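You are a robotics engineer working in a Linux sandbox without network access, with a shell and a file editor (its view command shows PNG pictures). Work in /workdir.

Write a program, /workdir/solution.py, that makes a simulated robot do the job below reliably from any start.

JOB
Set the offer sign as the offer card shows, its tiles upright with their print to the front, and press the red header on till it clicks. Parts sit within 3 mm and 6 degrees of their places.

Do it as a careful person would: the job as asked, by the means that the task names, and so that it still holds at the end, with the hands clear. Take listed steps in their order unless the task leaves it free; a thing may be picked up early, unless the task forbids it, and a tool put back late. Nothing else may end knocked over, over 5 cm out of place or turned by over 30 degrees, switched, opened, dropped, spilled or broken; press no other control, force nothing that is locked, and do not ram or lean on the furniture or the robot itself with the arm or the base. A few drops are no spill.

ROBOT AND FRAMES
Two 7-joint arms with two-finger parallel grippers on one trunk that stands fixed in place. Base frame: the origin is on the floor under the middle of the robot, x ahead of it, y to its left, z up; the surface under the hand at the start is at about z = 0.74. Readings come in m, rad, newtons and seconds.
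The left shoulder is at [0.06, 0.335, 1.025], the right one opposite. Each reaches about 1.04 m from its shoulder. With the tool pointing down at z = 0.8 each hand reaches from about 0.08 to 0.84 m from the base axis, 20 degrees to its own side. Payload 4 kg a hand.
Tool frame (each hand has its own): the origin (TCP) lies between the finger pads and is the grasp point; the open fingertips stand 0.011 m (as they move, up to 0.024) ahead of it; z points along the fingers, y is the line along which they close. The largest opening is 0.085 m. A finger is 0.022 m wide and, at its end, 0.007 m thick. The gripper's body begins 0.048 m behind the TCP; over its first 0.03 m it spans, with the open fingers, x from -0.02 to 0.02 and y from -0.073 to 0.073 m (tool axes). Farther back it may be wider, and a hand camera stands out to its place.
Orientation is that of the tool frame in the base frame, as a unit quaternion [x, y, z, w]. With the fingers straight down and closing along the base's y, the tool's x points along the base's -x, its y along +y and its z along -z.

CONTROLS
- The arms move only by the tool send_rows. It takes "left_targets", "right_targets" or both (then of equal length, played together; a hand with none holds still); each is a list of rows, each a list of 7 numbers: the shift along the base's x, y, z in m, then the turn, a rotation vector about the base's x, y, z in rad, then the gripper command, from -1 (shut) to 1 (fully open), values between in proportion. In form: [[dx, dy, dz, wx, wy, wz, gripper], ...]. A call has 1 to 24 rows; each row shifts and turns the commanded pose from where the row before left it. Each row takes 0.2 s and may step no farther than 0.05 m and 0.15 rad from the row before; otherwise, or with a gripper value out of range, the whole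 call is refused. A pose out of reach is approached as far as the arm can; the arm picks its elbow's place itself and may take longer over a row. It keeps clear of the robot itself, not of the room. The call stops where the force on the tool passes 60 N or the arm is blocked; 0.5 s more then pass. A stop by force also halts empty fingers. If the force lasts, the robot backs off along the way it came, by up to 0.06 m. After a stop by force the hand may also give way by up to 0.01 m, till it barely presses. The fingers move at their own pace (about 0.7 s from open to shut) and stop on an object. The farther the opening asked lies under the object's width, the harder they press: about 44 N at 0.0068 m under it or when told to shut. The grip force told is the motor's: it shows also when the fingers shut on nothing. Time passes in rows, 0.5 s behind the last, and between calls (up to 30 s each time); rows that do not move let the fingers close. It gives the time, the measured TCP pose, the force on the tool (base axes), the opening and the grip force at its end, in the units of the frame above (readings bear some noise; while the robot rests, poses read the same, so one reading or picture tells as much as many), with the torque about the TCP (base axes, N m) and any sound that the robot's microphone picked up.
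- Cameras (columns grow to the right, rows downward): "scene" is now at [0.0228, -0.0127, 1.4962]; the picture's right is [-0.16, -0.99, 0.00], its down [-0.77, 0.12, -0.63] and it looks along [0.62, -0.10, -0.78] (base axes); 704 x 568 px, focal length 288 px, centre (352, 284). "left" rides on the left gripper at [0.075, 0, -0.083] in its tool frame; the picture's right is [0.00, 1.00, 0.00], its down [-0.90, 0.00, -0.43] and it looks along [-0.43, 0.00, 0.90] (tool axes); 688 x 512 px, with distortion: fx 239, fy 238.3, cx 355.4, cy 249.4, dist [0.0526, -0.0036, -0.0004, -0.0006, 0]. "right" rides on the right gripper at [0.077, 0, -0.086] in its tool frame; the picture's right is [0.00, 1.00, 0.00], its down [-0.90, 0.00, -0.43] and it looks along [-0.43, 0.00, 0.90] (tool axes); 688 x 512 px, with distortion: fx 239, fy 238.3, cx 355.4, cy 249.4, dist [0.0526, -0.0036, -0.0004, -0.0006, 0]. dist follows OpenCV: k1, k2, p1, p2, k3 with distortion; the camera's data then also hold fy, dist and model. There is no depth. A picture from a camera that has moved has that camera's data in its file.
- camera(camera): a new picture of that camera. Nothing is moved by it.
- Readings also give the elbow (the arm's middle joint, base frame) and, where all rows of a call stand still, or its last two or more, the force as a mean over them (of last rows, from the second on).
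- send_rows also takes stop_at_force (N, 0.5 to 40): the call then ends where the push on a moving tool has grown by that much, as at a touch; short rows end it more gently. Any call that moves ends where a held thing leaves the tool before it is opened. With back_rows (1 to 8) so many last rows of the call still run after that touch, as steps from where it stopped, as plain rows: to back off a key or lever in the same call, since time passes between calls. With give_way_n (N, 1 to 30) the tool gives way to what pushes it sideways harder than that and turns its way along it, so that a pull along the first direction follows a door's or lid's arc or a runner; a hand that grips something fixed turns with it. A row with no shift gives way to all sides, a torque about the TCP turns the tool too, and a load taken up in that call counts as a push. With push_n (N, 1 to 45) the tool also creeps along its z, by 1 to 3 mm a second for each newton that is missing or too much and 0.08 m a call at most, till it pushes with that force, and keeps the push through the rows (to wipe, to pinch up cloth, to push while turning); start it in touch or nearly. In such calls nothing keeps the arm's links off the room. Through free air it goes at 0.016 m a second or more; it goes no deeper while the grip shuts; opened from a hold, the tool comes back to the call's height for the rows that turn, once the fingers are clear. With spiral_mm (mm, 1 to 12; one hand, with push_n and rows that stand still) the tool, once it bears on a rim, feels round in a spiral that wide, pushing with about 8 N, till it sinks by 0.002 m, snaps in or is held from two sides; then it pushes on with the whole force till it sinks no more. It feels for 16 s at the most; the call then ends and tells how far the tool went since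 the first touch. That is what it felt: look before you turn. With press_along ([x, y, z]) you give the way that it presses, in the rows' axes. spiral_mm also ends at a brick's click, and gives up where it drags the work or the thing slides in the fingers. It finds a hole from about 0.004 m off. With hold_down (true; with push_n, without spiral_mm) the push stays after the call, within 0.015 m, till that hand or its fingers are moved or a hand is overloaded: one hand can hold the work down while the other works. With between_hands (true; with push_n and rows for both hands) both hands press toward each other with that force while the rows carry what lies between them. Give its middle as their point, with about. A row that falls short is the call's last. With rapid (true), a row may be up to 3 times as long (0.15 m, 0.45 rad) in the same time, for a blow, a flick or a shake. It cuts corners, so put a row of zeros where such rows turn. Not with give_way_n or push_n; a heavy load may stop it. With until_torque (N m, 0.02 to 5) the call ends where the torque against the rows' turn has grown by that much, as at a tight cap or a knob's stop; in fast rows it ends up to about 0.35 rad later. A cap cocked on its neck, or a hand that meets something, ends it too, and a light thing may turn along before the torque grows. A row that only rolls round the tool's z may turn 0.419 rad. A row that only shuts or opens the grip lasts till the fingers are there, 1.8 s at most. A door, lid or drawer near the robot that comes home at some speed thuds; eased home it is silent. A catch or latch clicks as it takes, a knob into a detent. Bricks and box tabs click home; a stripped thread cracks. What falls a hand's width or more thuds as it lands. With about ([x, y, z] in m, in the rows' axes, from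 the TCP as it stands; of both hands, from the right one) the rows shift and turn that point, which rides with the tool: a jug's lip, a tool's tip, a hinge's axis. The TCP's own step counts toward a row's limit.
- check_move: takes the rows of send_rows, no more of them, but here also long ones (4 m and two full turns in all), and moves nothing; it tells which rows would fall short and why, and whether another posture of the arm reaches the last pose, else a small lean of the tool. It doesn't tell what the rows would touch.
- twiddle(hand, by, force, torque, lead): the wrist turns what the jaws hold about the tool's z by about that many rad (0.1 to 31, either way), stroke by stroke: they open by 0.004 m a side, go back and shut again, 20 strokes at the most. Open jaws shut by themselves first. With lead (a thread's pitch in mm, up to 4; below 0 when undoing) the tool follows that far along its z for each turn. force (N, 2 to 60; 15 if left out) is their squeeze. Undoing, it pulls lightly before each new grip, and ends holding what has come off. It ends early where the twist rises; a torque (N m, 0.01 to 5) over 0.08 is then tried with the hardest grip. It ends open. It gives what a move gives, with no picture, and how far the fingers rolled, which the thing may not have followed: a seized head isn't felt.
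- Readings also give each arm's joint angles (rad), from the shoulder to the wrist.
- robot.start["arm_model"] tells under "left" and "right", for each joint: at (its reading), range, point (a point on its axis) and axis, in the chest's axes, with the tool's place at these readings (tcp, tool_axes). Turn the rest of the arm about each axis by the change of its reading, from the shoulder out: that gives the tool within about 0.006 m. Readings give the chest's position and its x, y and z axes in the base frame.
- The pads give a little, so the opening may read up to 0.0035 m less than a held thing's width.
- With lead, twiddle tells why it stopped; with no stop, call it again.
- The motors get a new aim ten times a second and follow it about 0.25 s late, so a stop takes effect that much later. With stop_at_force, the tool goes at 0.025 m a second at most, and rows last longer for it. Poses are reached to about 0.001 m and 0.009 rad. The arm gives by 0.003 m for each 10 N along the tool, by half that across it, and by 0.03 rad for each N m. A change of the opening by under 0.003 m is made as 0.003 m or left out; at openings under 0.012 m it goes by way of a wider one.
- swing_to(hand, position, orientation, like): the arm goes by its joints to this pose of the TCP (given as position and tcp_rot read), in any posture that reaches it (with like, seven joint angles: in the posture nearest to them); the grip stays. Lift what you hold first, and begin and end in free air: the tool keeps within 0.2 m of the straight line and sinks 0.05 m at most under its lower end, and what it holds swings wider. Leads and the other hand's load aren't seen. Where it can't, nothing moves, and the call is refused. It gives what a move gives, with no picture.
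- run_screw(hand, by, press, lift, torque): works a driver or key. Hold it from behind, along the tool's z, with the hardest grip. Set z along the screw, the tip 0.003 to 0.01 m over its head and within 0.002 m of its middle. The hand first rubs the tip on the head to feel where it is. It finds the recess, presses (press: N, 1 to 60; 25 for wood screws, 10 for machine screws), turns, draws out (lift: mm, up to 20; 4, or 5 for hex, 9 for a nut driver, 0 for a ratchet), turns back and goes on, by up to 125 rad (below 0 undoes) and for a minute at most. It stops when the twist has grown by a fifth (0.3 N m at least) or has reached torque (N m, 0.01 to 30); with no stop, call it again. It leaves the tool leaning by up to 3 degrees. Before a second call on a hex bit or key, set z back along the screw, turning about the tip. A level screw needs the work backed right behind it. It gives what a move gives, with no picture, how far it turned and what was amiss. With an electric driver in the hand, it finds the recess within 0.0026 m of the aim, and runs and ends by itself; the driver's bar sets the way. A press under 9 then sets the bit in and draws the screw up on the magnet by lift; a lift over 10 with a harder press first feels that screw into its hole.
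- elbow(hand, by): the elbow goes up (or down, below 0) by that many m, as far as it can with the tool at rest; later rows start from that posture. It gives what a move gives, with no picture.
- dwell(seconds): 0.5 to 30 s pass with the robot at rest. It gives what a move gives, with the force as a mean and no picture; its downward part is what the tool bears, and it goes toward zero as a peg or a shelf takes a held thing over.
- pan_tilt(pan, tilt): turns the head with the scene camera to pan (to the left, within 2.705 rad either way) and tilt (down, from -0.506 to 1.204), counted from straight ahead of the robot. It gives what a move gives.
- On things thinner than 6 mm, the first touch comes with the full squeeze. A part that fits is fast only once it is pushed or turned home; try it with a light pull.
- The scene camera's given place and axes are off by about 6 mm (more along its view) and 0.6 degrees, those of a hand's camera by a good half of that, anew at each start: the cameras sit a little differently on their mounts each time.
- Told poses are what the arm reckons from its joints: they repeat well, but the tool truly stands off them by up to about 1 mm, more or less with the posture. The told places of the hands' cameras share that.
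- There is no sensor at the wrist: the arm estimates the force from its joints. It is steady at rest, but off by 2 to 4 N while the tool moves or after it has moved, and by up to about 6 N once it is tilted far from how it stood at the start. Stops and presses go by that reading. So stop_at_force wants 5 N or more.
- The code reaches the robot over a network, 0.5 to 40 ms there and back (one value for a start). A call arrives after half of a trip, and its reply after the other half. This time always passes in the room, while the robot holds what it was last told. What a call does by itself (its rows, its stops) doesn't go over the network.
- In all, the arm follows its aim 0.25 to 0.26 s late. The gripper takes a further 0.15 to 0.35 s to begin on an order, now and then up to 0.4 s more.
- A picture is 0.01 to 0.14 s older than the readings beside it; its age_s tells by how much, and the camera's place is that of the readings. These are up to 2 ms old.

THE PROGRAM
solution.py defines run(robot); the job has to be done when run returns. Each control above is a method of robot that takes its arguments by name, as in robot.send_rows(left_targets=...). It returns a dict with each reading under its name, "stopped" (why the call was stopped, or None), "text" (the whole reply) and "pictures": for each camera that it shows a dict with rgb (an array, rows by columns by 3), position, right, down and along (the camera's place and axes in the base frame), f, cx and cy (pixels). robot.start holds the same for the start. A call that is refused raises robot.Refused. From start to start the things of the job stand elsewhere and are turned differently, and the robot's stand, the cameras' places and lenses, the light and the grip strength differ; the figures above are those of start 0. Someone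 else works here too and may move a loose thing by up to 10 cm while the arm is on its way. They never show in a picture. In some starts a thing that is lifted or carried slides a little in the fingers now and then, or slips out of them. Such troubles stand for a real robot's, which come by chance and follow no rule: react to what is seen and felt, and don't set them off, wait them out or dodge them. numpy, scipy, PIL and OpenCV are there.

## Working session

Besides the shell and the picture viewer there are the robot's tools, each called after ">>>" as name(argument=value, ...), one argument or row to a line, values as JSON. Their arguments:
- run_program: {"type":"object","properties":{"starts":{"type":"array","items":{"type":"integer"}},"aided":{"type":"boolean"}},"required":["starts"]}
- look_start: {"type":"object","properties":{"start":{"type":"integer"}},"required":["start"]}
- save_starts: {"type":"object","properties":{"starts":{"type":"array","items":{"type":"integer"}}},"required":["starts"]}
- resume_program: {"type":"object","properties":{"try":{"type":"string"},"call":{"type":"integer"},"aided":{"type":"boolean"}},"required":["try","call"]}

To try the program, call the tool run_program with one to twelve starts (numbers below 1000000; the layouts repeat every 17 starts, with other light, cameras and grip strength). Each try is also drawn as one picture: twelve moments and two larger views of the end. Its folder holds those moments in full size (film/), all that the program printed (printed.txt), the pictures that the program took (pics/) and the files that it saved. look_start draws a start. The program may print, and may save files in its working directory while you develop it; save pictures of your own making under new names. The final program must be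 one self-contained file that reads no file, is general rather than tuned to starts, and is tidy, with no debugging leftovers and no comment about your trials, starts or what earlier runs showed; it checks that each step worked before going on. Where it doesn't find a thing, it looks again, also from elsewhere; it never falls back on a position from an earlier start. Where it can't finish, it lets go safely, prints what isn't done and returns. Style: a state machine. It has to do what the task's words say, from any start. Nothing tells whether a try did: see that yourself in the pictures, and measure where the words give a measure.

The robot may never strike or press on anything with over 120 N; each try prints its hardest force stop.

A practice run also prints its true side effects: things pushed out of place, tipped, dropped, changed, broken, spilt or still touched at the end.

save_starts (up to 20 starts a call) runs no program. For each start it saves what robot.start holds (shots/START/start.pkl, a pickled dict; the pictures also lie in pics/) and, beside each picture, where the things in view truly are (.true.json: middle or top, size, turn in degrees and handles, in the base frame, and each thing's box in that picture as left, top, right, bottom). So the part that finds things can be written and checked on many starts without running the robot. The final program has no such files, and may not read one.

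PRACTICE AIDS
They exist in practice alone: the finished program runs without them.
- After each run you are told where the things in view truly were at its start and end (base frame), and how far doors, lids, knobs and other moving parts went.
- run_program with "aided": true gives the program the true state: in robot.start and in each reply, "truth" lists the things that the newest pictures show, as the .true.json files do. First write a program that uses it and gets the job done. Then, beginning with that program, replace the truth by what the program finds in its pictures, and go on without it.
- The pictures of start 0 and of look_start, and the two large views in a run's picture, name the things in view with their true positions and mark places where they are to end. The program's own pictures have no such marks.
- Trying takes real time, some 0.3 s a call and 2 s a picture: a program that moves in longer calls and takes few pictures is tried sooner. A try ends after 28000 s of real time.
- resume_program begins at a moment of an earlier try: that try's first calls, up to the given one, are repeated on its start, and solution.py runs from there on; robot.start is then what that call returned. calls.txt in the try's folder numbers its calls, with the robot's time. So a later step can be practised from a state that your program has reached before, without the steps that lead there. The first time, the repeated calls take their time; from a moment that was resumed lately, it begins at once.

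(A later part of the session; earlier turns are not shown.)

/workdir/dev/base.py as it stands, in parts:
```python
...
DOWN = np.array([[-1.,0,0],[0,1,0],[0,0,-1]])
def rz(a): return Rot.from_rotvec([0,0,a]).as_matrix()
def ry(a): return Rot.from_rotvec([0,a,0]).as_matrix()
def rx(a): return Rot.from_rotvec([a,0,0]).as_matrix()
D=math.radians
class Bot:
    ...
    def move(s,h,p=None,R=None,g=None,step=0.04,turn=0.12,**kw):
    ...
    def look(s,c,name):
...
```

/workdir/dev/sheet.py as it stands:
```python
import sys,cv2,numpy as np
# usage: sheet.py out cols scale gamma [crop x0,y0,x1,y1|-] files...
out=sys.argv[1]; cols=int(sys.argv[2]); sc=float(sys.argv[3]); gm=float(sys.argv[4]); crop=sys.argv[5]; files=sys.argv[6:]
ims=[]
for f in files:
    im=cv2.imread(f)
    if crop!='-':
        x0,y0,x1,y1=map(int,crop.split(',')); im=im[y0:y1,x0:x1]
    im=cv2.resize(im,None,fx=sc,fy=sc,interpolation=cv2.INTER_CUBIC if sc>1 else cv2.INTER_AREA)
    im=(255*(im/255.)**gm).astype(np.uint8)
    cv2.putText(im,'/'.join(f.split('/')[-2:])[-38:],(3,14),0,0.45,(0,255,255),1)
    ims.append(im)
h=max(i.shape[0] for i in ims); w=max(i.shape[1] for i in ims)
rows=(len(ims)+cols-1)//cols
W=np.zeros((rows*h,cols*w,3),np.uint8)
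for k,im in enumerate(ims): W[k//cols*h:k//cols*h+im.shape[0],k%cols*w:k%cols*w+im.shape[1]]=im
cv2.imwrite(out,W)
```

```bash
cd /workdir; cat >> dev/base.py <<'EOF'
TOP=rz(math.pi)@DOWN
def T(tilt,yaw=0,roll=0): return rz(D(yaw))@rx(D(roll))@ry(D(-tilt))@TOP
def flip(b):
    rows={}
    for h,sg in (('left',1),('right',-1)):
        rows[h+'_targets']=[[0,0,0,0,0,sg*math.pi/8,1.]]*8
    b.last=b.r.send_rows(**rows)
    print(b.last['text'])
EOF
cat > dev/e2.py <<'EOF'
def run(robot):
    b=Bot(robot)
    flip(b)
    b.move('left',[0.45,0.35,1.05],T(30))
    b.move('right',[0.45,-0.4,1.05],T(30))
    b.look('scene','scene')
    F=np.array([0.787,-0.06,0.9])
    for h,sg in (('right',-1),('left',1)):
        for k,(d,R) in enumerate([([-0.1,0,0.08],T(50)),([0,0,0.05],T(50)),([0.0,0.075,0.04],T(50)),([0.0,-0.075,0.04],T(50)),([-0.04,0,0.04],T(70)),([0.02,0,0.06],T(35)),([-0.02,sg*0.05,0.05],T(55,-sg*35)),([-0.02,-sg*0.05,0.05],T(55,sg*10,sg*25)),([0,0,0.06],T(50,0,-sg*25)),([-0.08,0,-0.02],T(80)),([0.06,0,0.05],T(55))]):
            if k==10: b.move(h,F+[-0.08,0,0.06],T(60))
            b.move(h,F+d,R); print(b.last[h+'_joint angles'],b.last[h+'_elbow'])
            b.look(h,f'frame_{h}{k}')
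        b.move(h,[0.5,sg*0.3,1.0],T(50))
    b.move('left',[0.72,0.27,0.92],T(85)); b.look('left','card')
    b.move('left',[0.45,0.2,0.88],T(60,-7)); b.look('left','standL')
    b.move('left',[0.45,0.35,1.0],T(50))
    b.move('right',[0.6,-0.357,0.88],T(60)); b.look('right','standR')
    b.move('right',[0.606,-0.107,0.9],T(0,46)); b.look('right','hdr')
    print(b.last['right_joint angles'])
    b.move('right',[0.606,-0.107,0.768],T(0,46),g=0.5); b.look('right','hdr')
    b.move('right',g=-1); print(b.last['text'])
    b.move('right',[0.606,-0.107,0.9]); b.look('right','hdr_held')
    b.move('right',[0.58,-0.05,1.0],T(0,0)); b.look('scene','scene')
    b.move('left',[0.58,0.2,0.93],T(80,-70)); b.look('left','hdr_in')
    b.move('left',[0.58,0.04,0.92],T(90,-75)); b.look('left','hdr_in')
    b.move('left',[0.5,0.04,0.92],T(90,-60)); b.look('left','hdr_in')
    b.move('left',[0.64,0.04,0.92],T(90,-75)); b.look('left','hdr_in')
EOF
cat dev/base.py dev/e2.py > solution.py
```

```text
(no output)
```

>>> run_program(
  starts=[5],
)

```text
start 5: the program ran to its end; ended at 86 s after 76 calls; force stops 0; side effects: none; picture: runs/004_start5/film.png
truly, at the start (base frame, m): letter n tile middle [0.535, 0.272, 0.769], turned -97.0 degrees; figure seven tile middle [0.526, 0.203, 0.769], turned -97.0 degrees; letter s tile middle [0.518, 0.133, 0.769], turned -97.0 degrees; stroke tile middle [0.619, 0.262, 0.769], turned -97.0 degrees; letter d tile middle [0.602, 0.123, 0.769], turned -97.0 degrees; letter l tile middle [0.704, 0.252, 0.769], turned -97.0 degrees; letter p tile middle [0.678, -0.287, 0.769], turned -90.0 degrees; letter y tile middle [0.678, -0.357, 0.769], turned -90.0 degrees; rupee tile middle [0.678, -0.427, 0.769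], turned -90.0 degrees; letter i tile middle [0.763, -0.287, 0.769], turned -90.0 degrees; figure nine tile middle [0.763, -0.357, 0.769], turned -90.0 degrees; letter o tile middle [0.763, -0.427, 0.769], turned -90.0 degrees; red sign header middle [0.606, -0.107, 0.753], turned -134.0 degrees; figure six tile middle [0.611, 0.193, 0.769], turned -97.0 degrees; tile stand middle [0.611, 0.193, 0.748], turned -97.0 degrees
truly, at the end (base frame, m): 
0.2389 0.9033] ang 0.3932 F [0.5, 2.2, -0.9] gap 0.0852 None [] t 69.0 1.3
move right [ 0.6   -0.357  0.88 ] -> [ 0.5995 -0.3573  0.88  ] ang 0.0044 F [1.2, 0.0, 5.6] gap 0.0852 None [] t 70.6 1.0
look right standR 0.7
move right [ 0.606 -0.107  0.9  ] -> [ 0.6073 -0.1062  0.8996] ang 0.0041 F [1.5, -1.3, 1.7] gap 0.0852 None [] t 73.4 1.9
look right hdr 0.8
[2.995, -1.269, 1.529, 1.176, 1.304, 1.723, -0.258]
move right [ 0.606 -0.107  0.768] -> [ 0.6056 -0.1073  0.7674] ang 0.0026 F [2.3, 0.2, 4.0] gap 0.0644 None [] t 74.8 1.0
look right hdr 0.7
move right [ 0.6056 -0.1073  0.7674] -> [ 0.6056 -0.1073  0.7679] ang 0.0 F [2.5, 0.0, 3.8] gap 0.0376 None [] t 76.8 1.6
time: 76.8
left_position: [0.5925, 0.2387, 0.9023]
left_tcp_rot: [0.807, -0.022, 0.59, 0.013]
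left_force: [0.5, 2.4, -0.9]
left_mean force: [0.48, 2.36, -0.87]
left_moment: [-0.31, -0.1, -0.64]
left_finger_gap: 0.0852
left_grip_force: 0.1
left_joint angles: [1.072, 2.204, 2.122, 2.531, -2.745, 1.632, 0.737]
left_elbow: [0.234, 0.0419, 0.771]
right_position: [0.6056, -0.1073, 0.7679]
right_tcp_rot: [0.921, 0.39, 0.0, -0.001]
right_force: [2.5, 0.0, 3.8]
right_mean force: [2.34, 0.04, 3.95]
right_moment: [-0.09, 0.28, 0.05]
right_finger_gap: 0.0376
right_grip_force: 40.9
right_joint angles: [2.962, -1.457, 1.625, 1.312, 1.445, 1.546, -0.328]
right_elbow: [0.473, -0.3931, 1.079]
right joints allow a turn about the tool's z of: [2.793, -3.316]
chest position: [-0.0001, -0.0001, 1.0246]
chest axes: [[1.0, 0.0, 0.0], [0.0, 1.0, 0.0], [0.0, 0.0, 1.0]]
head pan, tilt: [-0.157, 0.787]
stops so far: 1
move right [ 0.606 -0.107  0.9  ] -> [ 0.6053 -0.1064  0.8929] ang 0.006 F [0.6, -0.3, 1.7] gap 0.014 stopped in row 4 (right hand): the held thing left the tool; the commanded pose is now the measured one [] t 78.1 1.3
look right hdr_held 0.7
move right [ 0.58 -0.05  1.  ] -> [ 0.5934 -0.079   0.9468] ang 0.3944 F [0.7, -1.6, 2.5] gap 0.0 None [] t 79.5 1.2
look scene scene 0.9
move left [0.58 0.2  0.93] -> [0.5938 0.2381 0.9022] ang 1.1635 F [0.5, 2.2, -1.1] gap 0.0852 None [] t 80.3 0.7
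look left hdr_in 0.7
move left [0.58 0.04 0.92] -> [0.5947 0.2287 0.9034] ang 1.2199 F [1.2, 2.3, -2.1] gap 0.0852 None [] t 81.1 0.7
look left hdr_in 0.7
move left [0.5  0.04 0.92] -> [0.595  0.225  0.9031] ang 0.9587 F [1.1, 2.4, -1.4] gap 0.0852 None [] t 82.0 0.6
look left hdr_in 0.7
move left [0.64 0.04 0.92] -> [0.6395 0.0405 0.92  ] ang 0.0011 F [-0.4, 1.2, -1.5] gap 0.0852 None [] t 85.9 3.1
look left hdr_in 1.2
```

```bash
cd /workdir; grep -v '^look' runs/004_start5/printed.txt | sed -n 18,90p | cut -c1-220
```

```text
left joints allow a turn about the tool's z of: [3.316, -3.491]
right joints allow a turn about the tool's z of: [2.793, -4.189]
chest position: [-0.0001, -0.0001, 1.0246]
chest axes: [[1.0, 0.0, 0.0], [0.0, 1.0, 0.0], [0.0, 0.0, 1.0]]
head pan, tilt: [-0.157, 0.787]
move left [0.45 0.35 1.05] -> [0.4496 0.3508 1.0497] ang 0.0069 F [1.4, 0.9, -1.8] gap 0.0852 None [] t 5.3 1.2
move right [ 0.45 -0.4   1.05] -> [ 0.4498 -0.4     1.0498] ang 0.0048 F [1.0, -0.5, 2.9] gap 0.0852 None [] t 7.1 1.4
move right [ 0.687 -0.06   0.98 ] -> [ 0.6883 -0.0598  0.9804] ang 0.0092 F [2.2, 0.1, 5.7] gap 0.0852 None [] t 11.4 2.9
[3.063, -0.88, 1.993, 1.698, 1.841, 1.131, -1.747] [0.3811, -0.341, 1.2981]
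move right [ 0.787 -0.06   0.95 ] -> [ 0.786  -0.0603  0.95  ] ang 0.0048 F [2.1, -0.6, 6.4] gap 0.0852 None [] t 12.8 0.9
[3.065, -1.114, 1.922, 1.4, 1.946, 1.127, -1.499] [0.4351, -0.3451, 1.2161]
move right [0.787 0.015 0.94 ] -> [ 0.7869 -0.0481  0.9483] ang 0.0046 F [1.9, -0.9, 6.0] gap 0.0852 None [] t 13.9 0.7
[3.06, -1.276, 1.67, 1.379, 2.119, 1.318, -1.403] [0.46, -0.351, 1.153]
move right [ 0.787 -0.135  0.94 ] -> [ 0.7862 -0.1352  0.9401] ang 0.0026 F [1.9, -0.5, 5.4] gap 0.0852 None [] t 15.3 0.9
[2.854, -1.271, 1.651, 1.543, 2.126, 1.269, -1.403] [0.4471, -0.4319, 1.1548]
move right [ 0.747 -0.06   0.94 ] -> [ 0.7474 -0.0597  0.9398] ang 0.0073 F [1.7, -0.1, 6.3] gap 0.0852 None [] t 16.5 0.8
[3.025, -1.34, 1.812, 1.77, 2.609, 1.499, -1.847] [0.4671, -0.364, 1.1269]
move right [ 0.807 -0.06   0.96 ] -> [ 0.7919 -0.0599  0.9556] ang 0.1535 F [1.1, -1.5, 4.9] gap 0.0852 None [] t 18.1 1.1
[3.061, -1.288, 1.58, 1.257, 2.014, 1.368, -1.234] [0.4621, -0.35, 1.1481]
move right [ 0.767 -0.11   0.95 ] -> [ 0.7663 -0.1103  0.95  ] ang 0.0065 F [0.7, 1.4, 6.1] gap 0.0852 None [] t 19.9 1.2
[2.594, -1.422, 1.471, 1.644, 1.974, 0.838, -0.695] [0.42, -0.5369, 1.093]
move right [ 0.767 -0.01   0.95 ] -> [ 0.7674 -0.0514  0.9503] ang 0.3636 F [2.4, 0.9, 6.2] gap 0.0852 None [] t 21.6 1.1
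[3.058, -1.318, 1.621, 1.492, 2.253, 1.445, -1.197] [0.4651, -0.3521, 1.136]
move right [ 0.787 -0.06   0.96 ] -> [ 0.786  -0.0592  0.9592] ang 0.0064 F [0.5, 1.5, 6.0] gap 0.0852 None [] t 23.4 1.2
[2.862, -1.489, 1.353, 1.553, 2.269, 1.236, -1.546] [0.4649, -0.4351, 1.0659]
move right [ 0.707 -0.06   0.88 ] -> [ 0.7071 -0.0607  0.8803] ang 0.0079 F [0.8, 1.6, 7.5] gap 0.0852 None [] t 25.2 1.2
[3.047, -1.6, 1.892, 1.902, 3.033, 1.759, -1.906] [0.4801, -0.356, 1.0188]
move right [ 0.707 -0.06   0.96 ] -> [ 0.7071 -0.0593  0.96  ] ang 0.006 F [1.5, -0.3, 6.0] gap 0.0852 None [] t 26.4 0.8
move right [ 0.847 -0.06   0.95 ] -> [ 0.8471 -0.0614  0.95  ] ang 0.0032 F [1.3, -0.1, 3.7] gap 0.0852 None [] t 28.3 1.3
[3.061, -1.379, 1.604, 1.248, 2.293, 1.262, -1.307] [0.4709, -0.351, 1.111]
move right [ 0.5 -0.3  1. ] -> [ 0.4994 -0.2999  0.9989] ang 0.0041 F [2.1, -0.7, 4.4] gap 0.0852 None [] t 31.1 1.9
move left [ 0.687 -0.06   0.98 ] -> [ 0.688  -0.0591  0.9807] ang 0.0072 F [0.6, 0.8, -2.1] gap 0.0852 None [] t 34.9 2.8
[1.36, 1.014, 1.244, 1.401, -0.803, 0.529, -0.209] [0.145, -0.0201, 1.2418]
move left [ 0.787 -0.06   0.95 ] -> [ 0.7867 -0.0613  0.9493] ang 0.0043 F [0.3, -0.1, -1.0] gap 0.0852 None [] t 36.1 0.8
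[1.105, 1.154, 1.176, 1.07, -0.805, 0.604, -0.271] [0.2422, -0.012, 1.19]
move left [0.787 0.015 0.94 ] -> [0.7868 0.0153 0.9405] ang 0.0022 F [1.0, 0.4, -2.0] gap 0.0852 None [] t 37.2 0.7
[1.044, 1.033, 1.03, 1.307, -0.888, 0.4, 0.012] [0.25, 0.02, 1.2359]
move left [ 0.787 -0.135  0.94 ] -> [ 0.7862 -0.1353  0.9399] ang 0.0061 F [1.8, 1.2, -0.5] gap 0.0852 None [] t 38.8 1.1
[1.1, 1.281, 1.297, 0.792, -0.798, 0.773, -0.504] [0.253, -0.0261, 1.1389]
move left [ 0.747 -0.06   0.94 ] -> [ 0.7471 -0.06    0.9395] ang 0.003 F [0.5, 0.5, -0.6] gap 0.0852 None [] t 41.0 1.4
[1.335, 1.237, 1.166, 1.471, -0.929, 0.005, -0.251] [0.1622, -0.056, 1.157]
move left [ 0.807 -0.06   0.96 ] -> [ 0.8078 -0.0597  0.9597] ang 0.0032 F [0.1, 1.4, -2.2] gap 0.0852 None [] t 43.1 1.4
[0.801, 1.192, 1.122, 0.485, -0.782, 1.141, -0.394] [0.3398, 0.0539, 1.175]
move left [ 0.767 -0.01   0.95 ] -> [ 0.7664 -0.0105  0.9506] ang 0.0039 F [1.1, 2.2, -1.8] gap 0.0852 None [] t 45.7 1.8
[0.133, 0.817, -0.421, 1.475, -0.654, -0.051, 1.005] [0.3629, 0.296, 1.3139]
move left [ 0.767 -0.11   0.95 ] -> [ 0.767  -0.1099  0.9491] ang 0.0025 F [0.0, 0.8, -1.7] gap 0.0852 None [] t 49.3 2.7
[0.948, 1.447, 1.745, 0.138, -0.752, 1.396, -0.766] [0.3151, -0.0022, 1.071]
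move left [ 0.787 -0.06   0.96 ] -> [ 0.7874 -0.0597  0.9606] ang 0.0079 F [1.4, 0.9, -1.3] gap 0.0852 None [] t 51.9 1.8
[1.002, 0.983, 0.922, 1.323, -1.52, 0.368, 0.333] [0.256, 0.0372, 1.254]
move left [ 0.707 -0.06   0.88 ] -> [ 0.7076 -0.0594  0.8813] ang 0.0062 F [1.0, 2.1, -2.3] gap 0.0852 None [] t 54.0 1.4
[1.522, 1.689, 1.482, 1.595, -2.426, 0.122, 0.74] [0.0909, -0.0858, 0.9691]
move left [ 0.707 -0.06   0.96 ] -> [ 0.7074 -0.0597  0.9594] ang 0.0059 F [1.2, 0.0, -1.1] gap 0.0852 None [] t 55.7 1.2
move left [ 0.847 -0.06   0.95 ] -> [ 0.8464 -0.061   0.9495] ang 0.0045 F [0.9, -1.0, -1.3] gap 0.0852 None [] t 57.0 1.1
[0.689, 1.051, 0.164, 0.867, -2.351, -0.562, 1.936] [0.346, 0.102, 1.2331]
move left [0.5 0.3 1. ] -> [0.5009 0.301  1.0011] ang 0.0078 F [0.4, 0.8, -1.6] gap 0.0852 None [] t 61.0 2.6
move left [0.72 0.27 0.92] -> [0.7183 0.2679 0.9206] ang 0.0234 F [2.2, 1.5, -1.9] gap 0.0852 stopped in row 6 (left hand): the arm was blocked (forearm on something outside); the commanded pose is now the measured one [
move left [0.45 0.2  0.88] -> [0.5938 0.2382 0.9023] ang 0.2367 F [1.4, 2.0, -0.6] gap 0.0852 None [] t 66.9 1.3
move left [0.45 0.35 1.  ] -> [0.5926 0.2389 0.9033] ang 0.3932 F [0.5, 2.2, -0.9] gap 0.0852 None [] t 69.0 1.3
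move right [ 0.6   -0.357  0.88 ] -> [ 0.5995 -0.3573  0.88  ] ang 0.0044 F [1.2, 0.0, 5.6] gap 0.0852 None [] t 70.6 1.0
move right [ 0.606 -0.107  0.9  ] -> [ 0.6073 -0.1062  0.8996] ang 0.0041 F [1.5, -1.3, 1.7] gap 0.0852 None [] t 73.4 1.9
[2.995, -1.269, 1.529, 1.176, 1.304, 1.723, -0.258]
move right [ 0.606 -0.107  0.768] -> [ 0.6056 -0.1073  0.7674] ang 0.0026 F [2.3, 0.2, 4.0] gap 0.0644 None [] t 74.8 1.0
move right [ 0.6056 -0.1073  0.7674] -> [ 0.6056 -0.1073  0.7679] ang 0.0 F [2.5, 0.0, 3.8] gap 0.0376 None [] t 76.8 1.6
time: 76.8
left_position: [0.5925, 0.2387, 0.9023]
left_tcp_rot: [0.807, -0.022, 0.59, 0.013]
left_force: [0.5, 2.4, -0.9]
left_mean force: [0.48, 2.36, -0.87]
left_moment: [-0.31, -0.1, -0.64]
left_finger_gap: 0.0852
left_grip_force: 0.1
left_joint angles: [1.072, 2.204, 2.122, 2.531, -2.745, 1.632, 0.737]
left_elbow: [0.234, 0.0419, 0.771]
```

View /workdir/runs/004_start5/film.png

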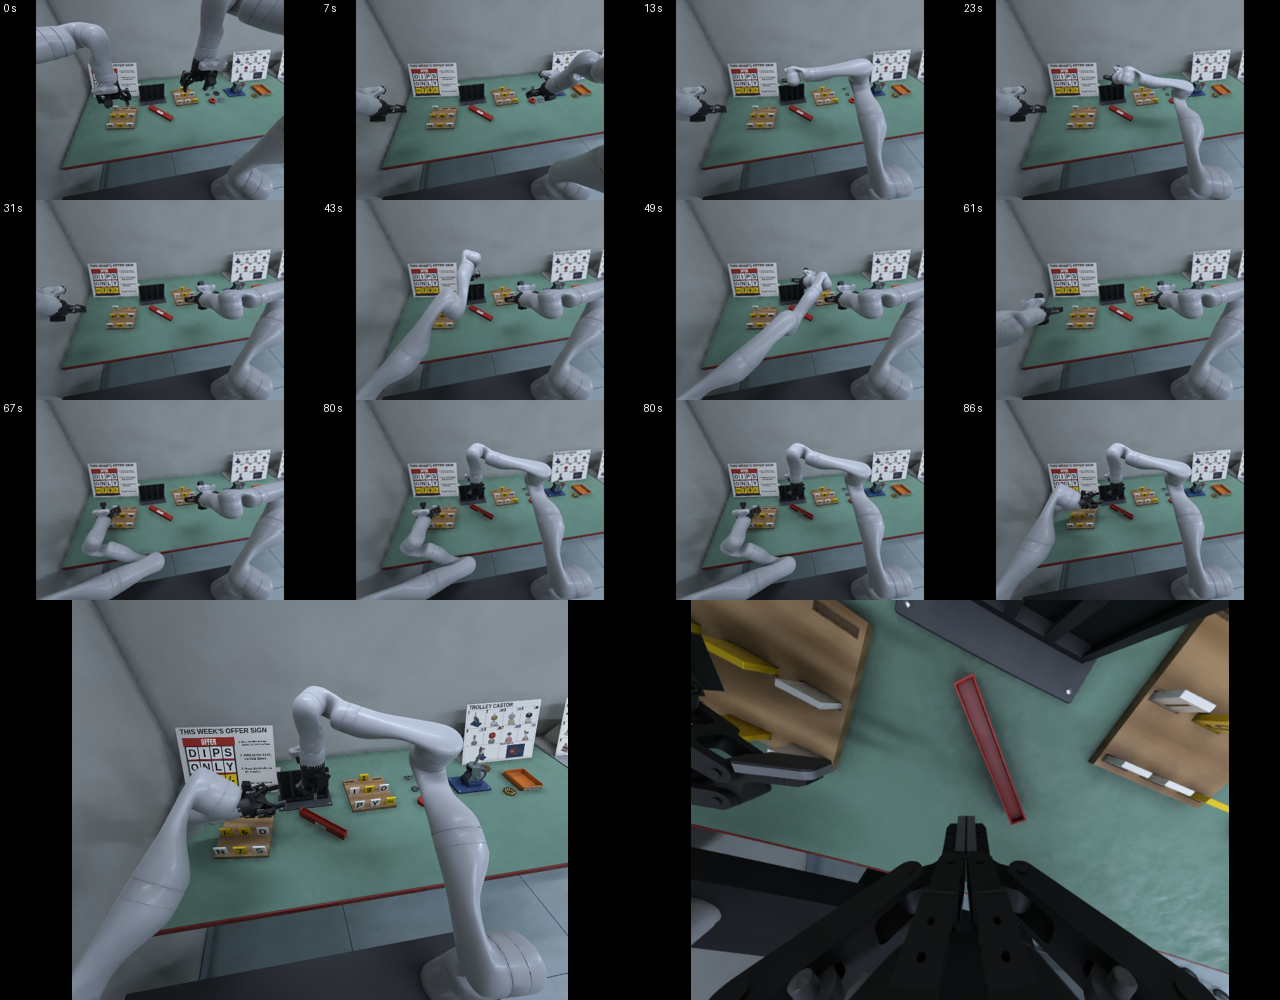

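```bash
cd /workdir; ls runs/004_start5/*.png | tr '\n' ' '; python3 dev/sheet.py pics/a.png 3 0.95 0.7 - runs/004_start5/x{02,03,05,06,07,11,12,24,26}*.png;  python3 dev/sheet.py pics/b.png 3 0.95 0.7 - runs/004_start5/x{27,28,29,33,34}*.png
```

```text
runs/004_start5/film.png runs/004_start5/x01_scene.png runs/004_start5/x02_frame_right0.png runs/004_start5/x03_frame_right1.png runs/004_start5/x04_frame_right2.png runs/004_start5/x05_frame_right3.png runs/004_start5/x06_frame_right4.png runs/004_start5/x07_frame_right5.png runs/004_start5/x08_frame_right6.png runs/004_start5/x09_frame_right7.png runs/004_start5/x10_frame_right8.png runs/004_start5/x11_frame_right9.png runs/004_start5/x12_frame_right10.png runs/004_start5/x13_frame_left0.png runs/004_start5/x14_frame_left1.png runs/004_start5/x15_frame_left2.png runs/004_start5/x16_frame_left3.png runs/004_start5/x17_frame_left4.png runs/004_start5/x18_frame_left5.png runs/004_start5/x19_frame_left6.png runs/004_start5/x20_frame_left7.png runs/004_start5/x21_frame_left8.png runs/004_start5/x22_frame_left9.png runs/004_start5/x23_frame_left10.png runs/004_start5/x24_card.png runs/004_start5/x25_standL.png runs/004_start5/x26_standR.png runs/004_start5/x27_hdr.png runs/004_start5/x28_hdr.png runs/004_start5/x29_hdr_held.png runs/004_start5/x30_scene.png runs/004_start5/x31_hdr_in.png runs/004_start5/x32_hdr_in.png runs/004_start5/x33_hdr_in.png runs/004_start5/x34_hdr_in.png 
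```

View /workdir/pics/a.png

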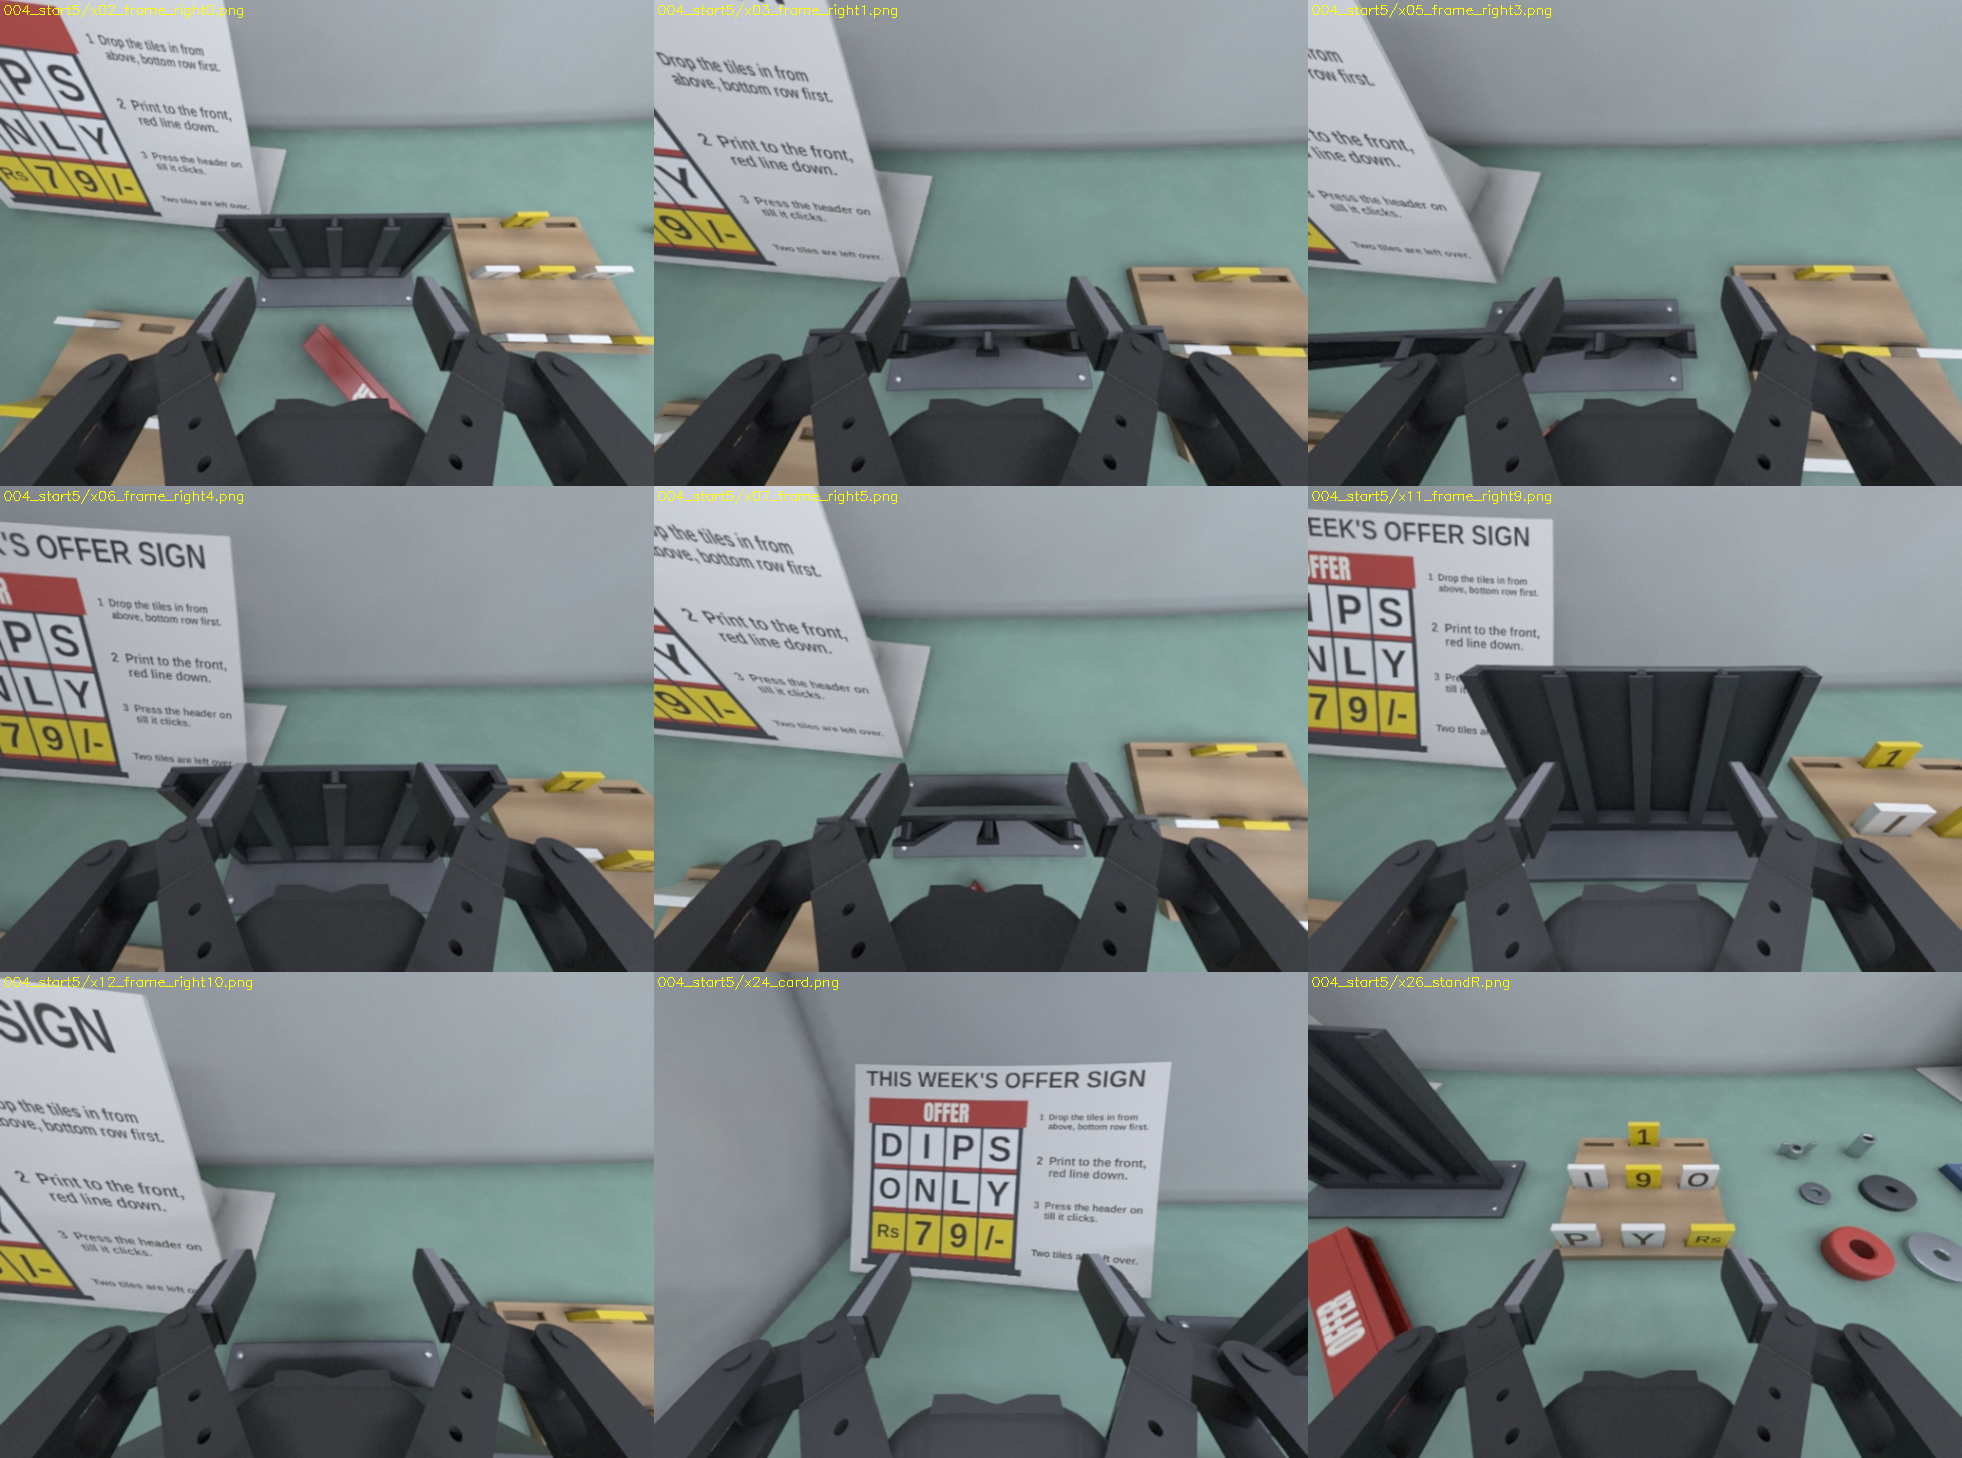

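View /workdir/pics/b.png

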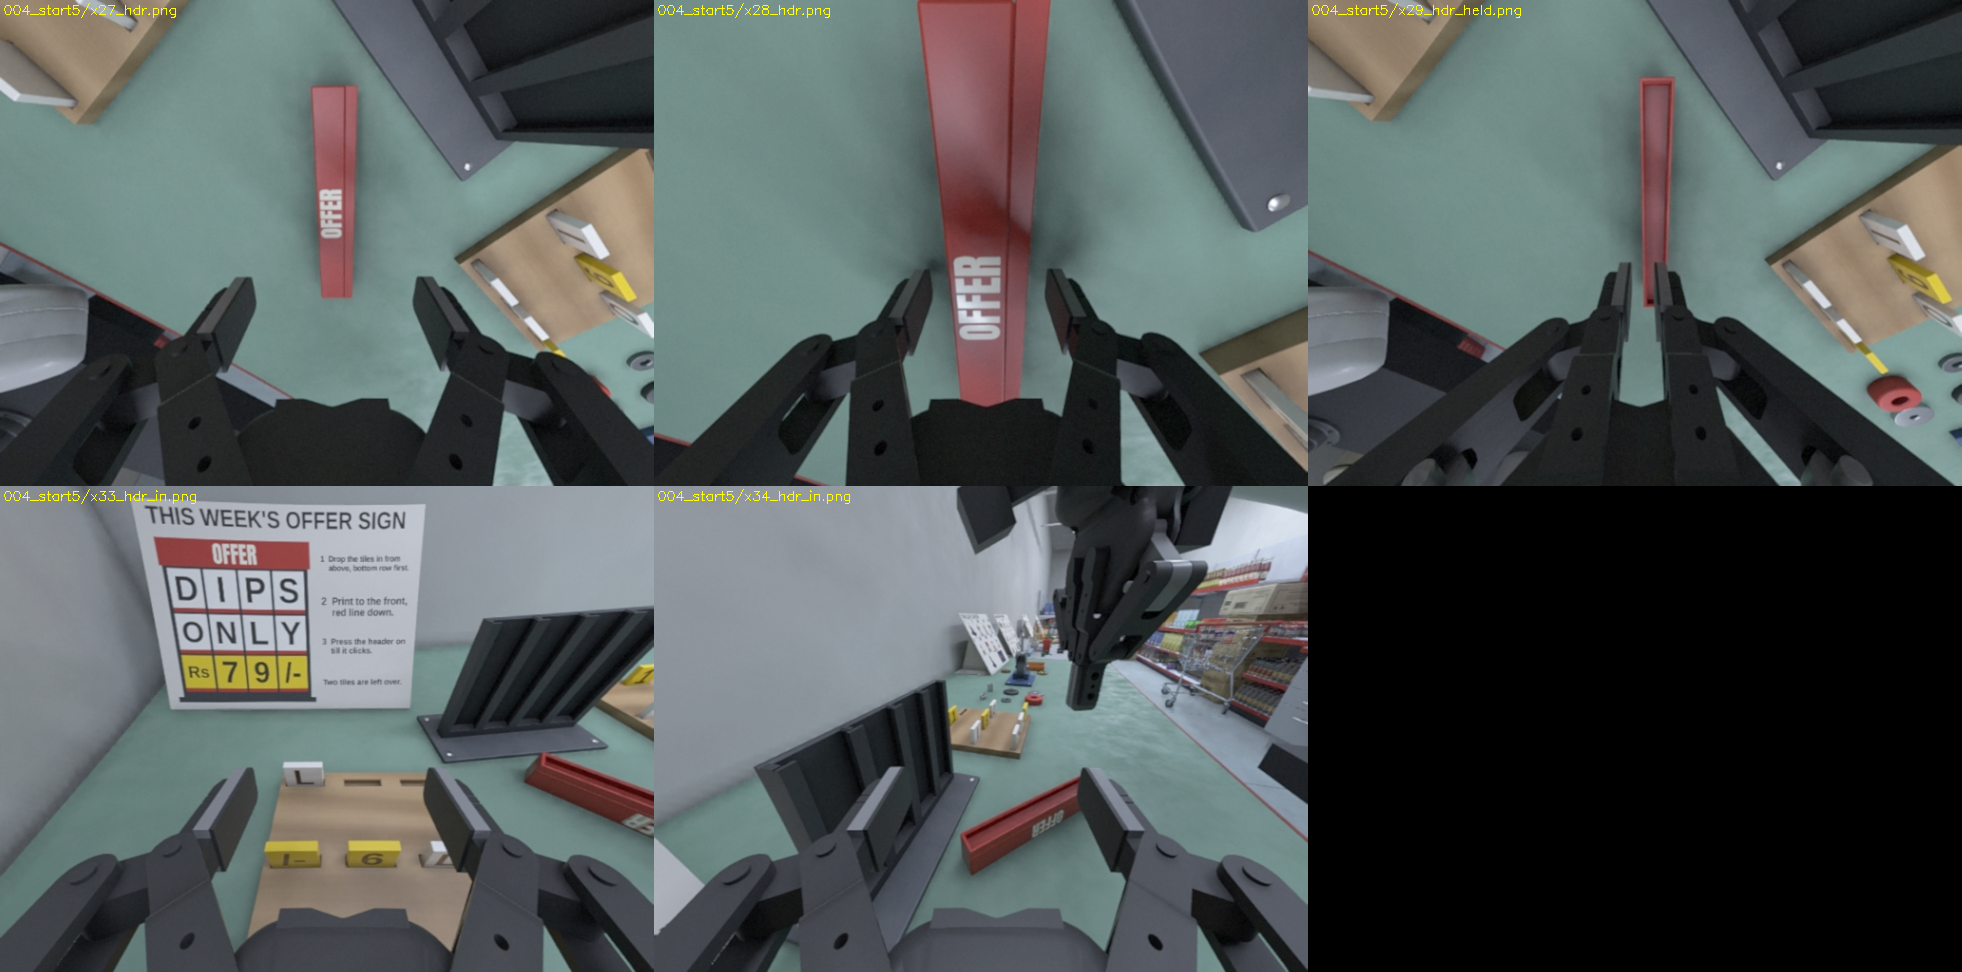

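```bash
cd /workdir; python3 dev/sheet.py pics/a.png 1 4.5 0.5 150,290,560,420 runs/004_start5/x03*.png runs/004_start5/x14*.png;  python3 dev/sheet.py pics/b.png 1 6 0.7 310,70,410,170 runs/004_start5/x29*.png;  python3 dev/sheet.py pics/c.png 1 4 0.6 0,260,150,410 runs/004_start5/x26*.png; python3 dev/sheet.py pics/d.png 1 4 0.6 300,290,460,440 runs/004_start5/x34*.png; python3 -c "
import cv2,numpy as np
a=cv2.imread('pics/a.png'); b=np.hstack([cv2.imread('pics/%s.png'%k) for k in 'bcd'])
W=np.zeros((a.shape[0]+b.shape[0],max(a.shape[1],b.shape[1]),3),np.uint8); W[:a.shape[0],:a.shape[1]]=a; W[a.shape[0]:,:b.shape[1]]=b
cv2.imwrite('pics/a.png',W)"
```

```text
(no output)
```

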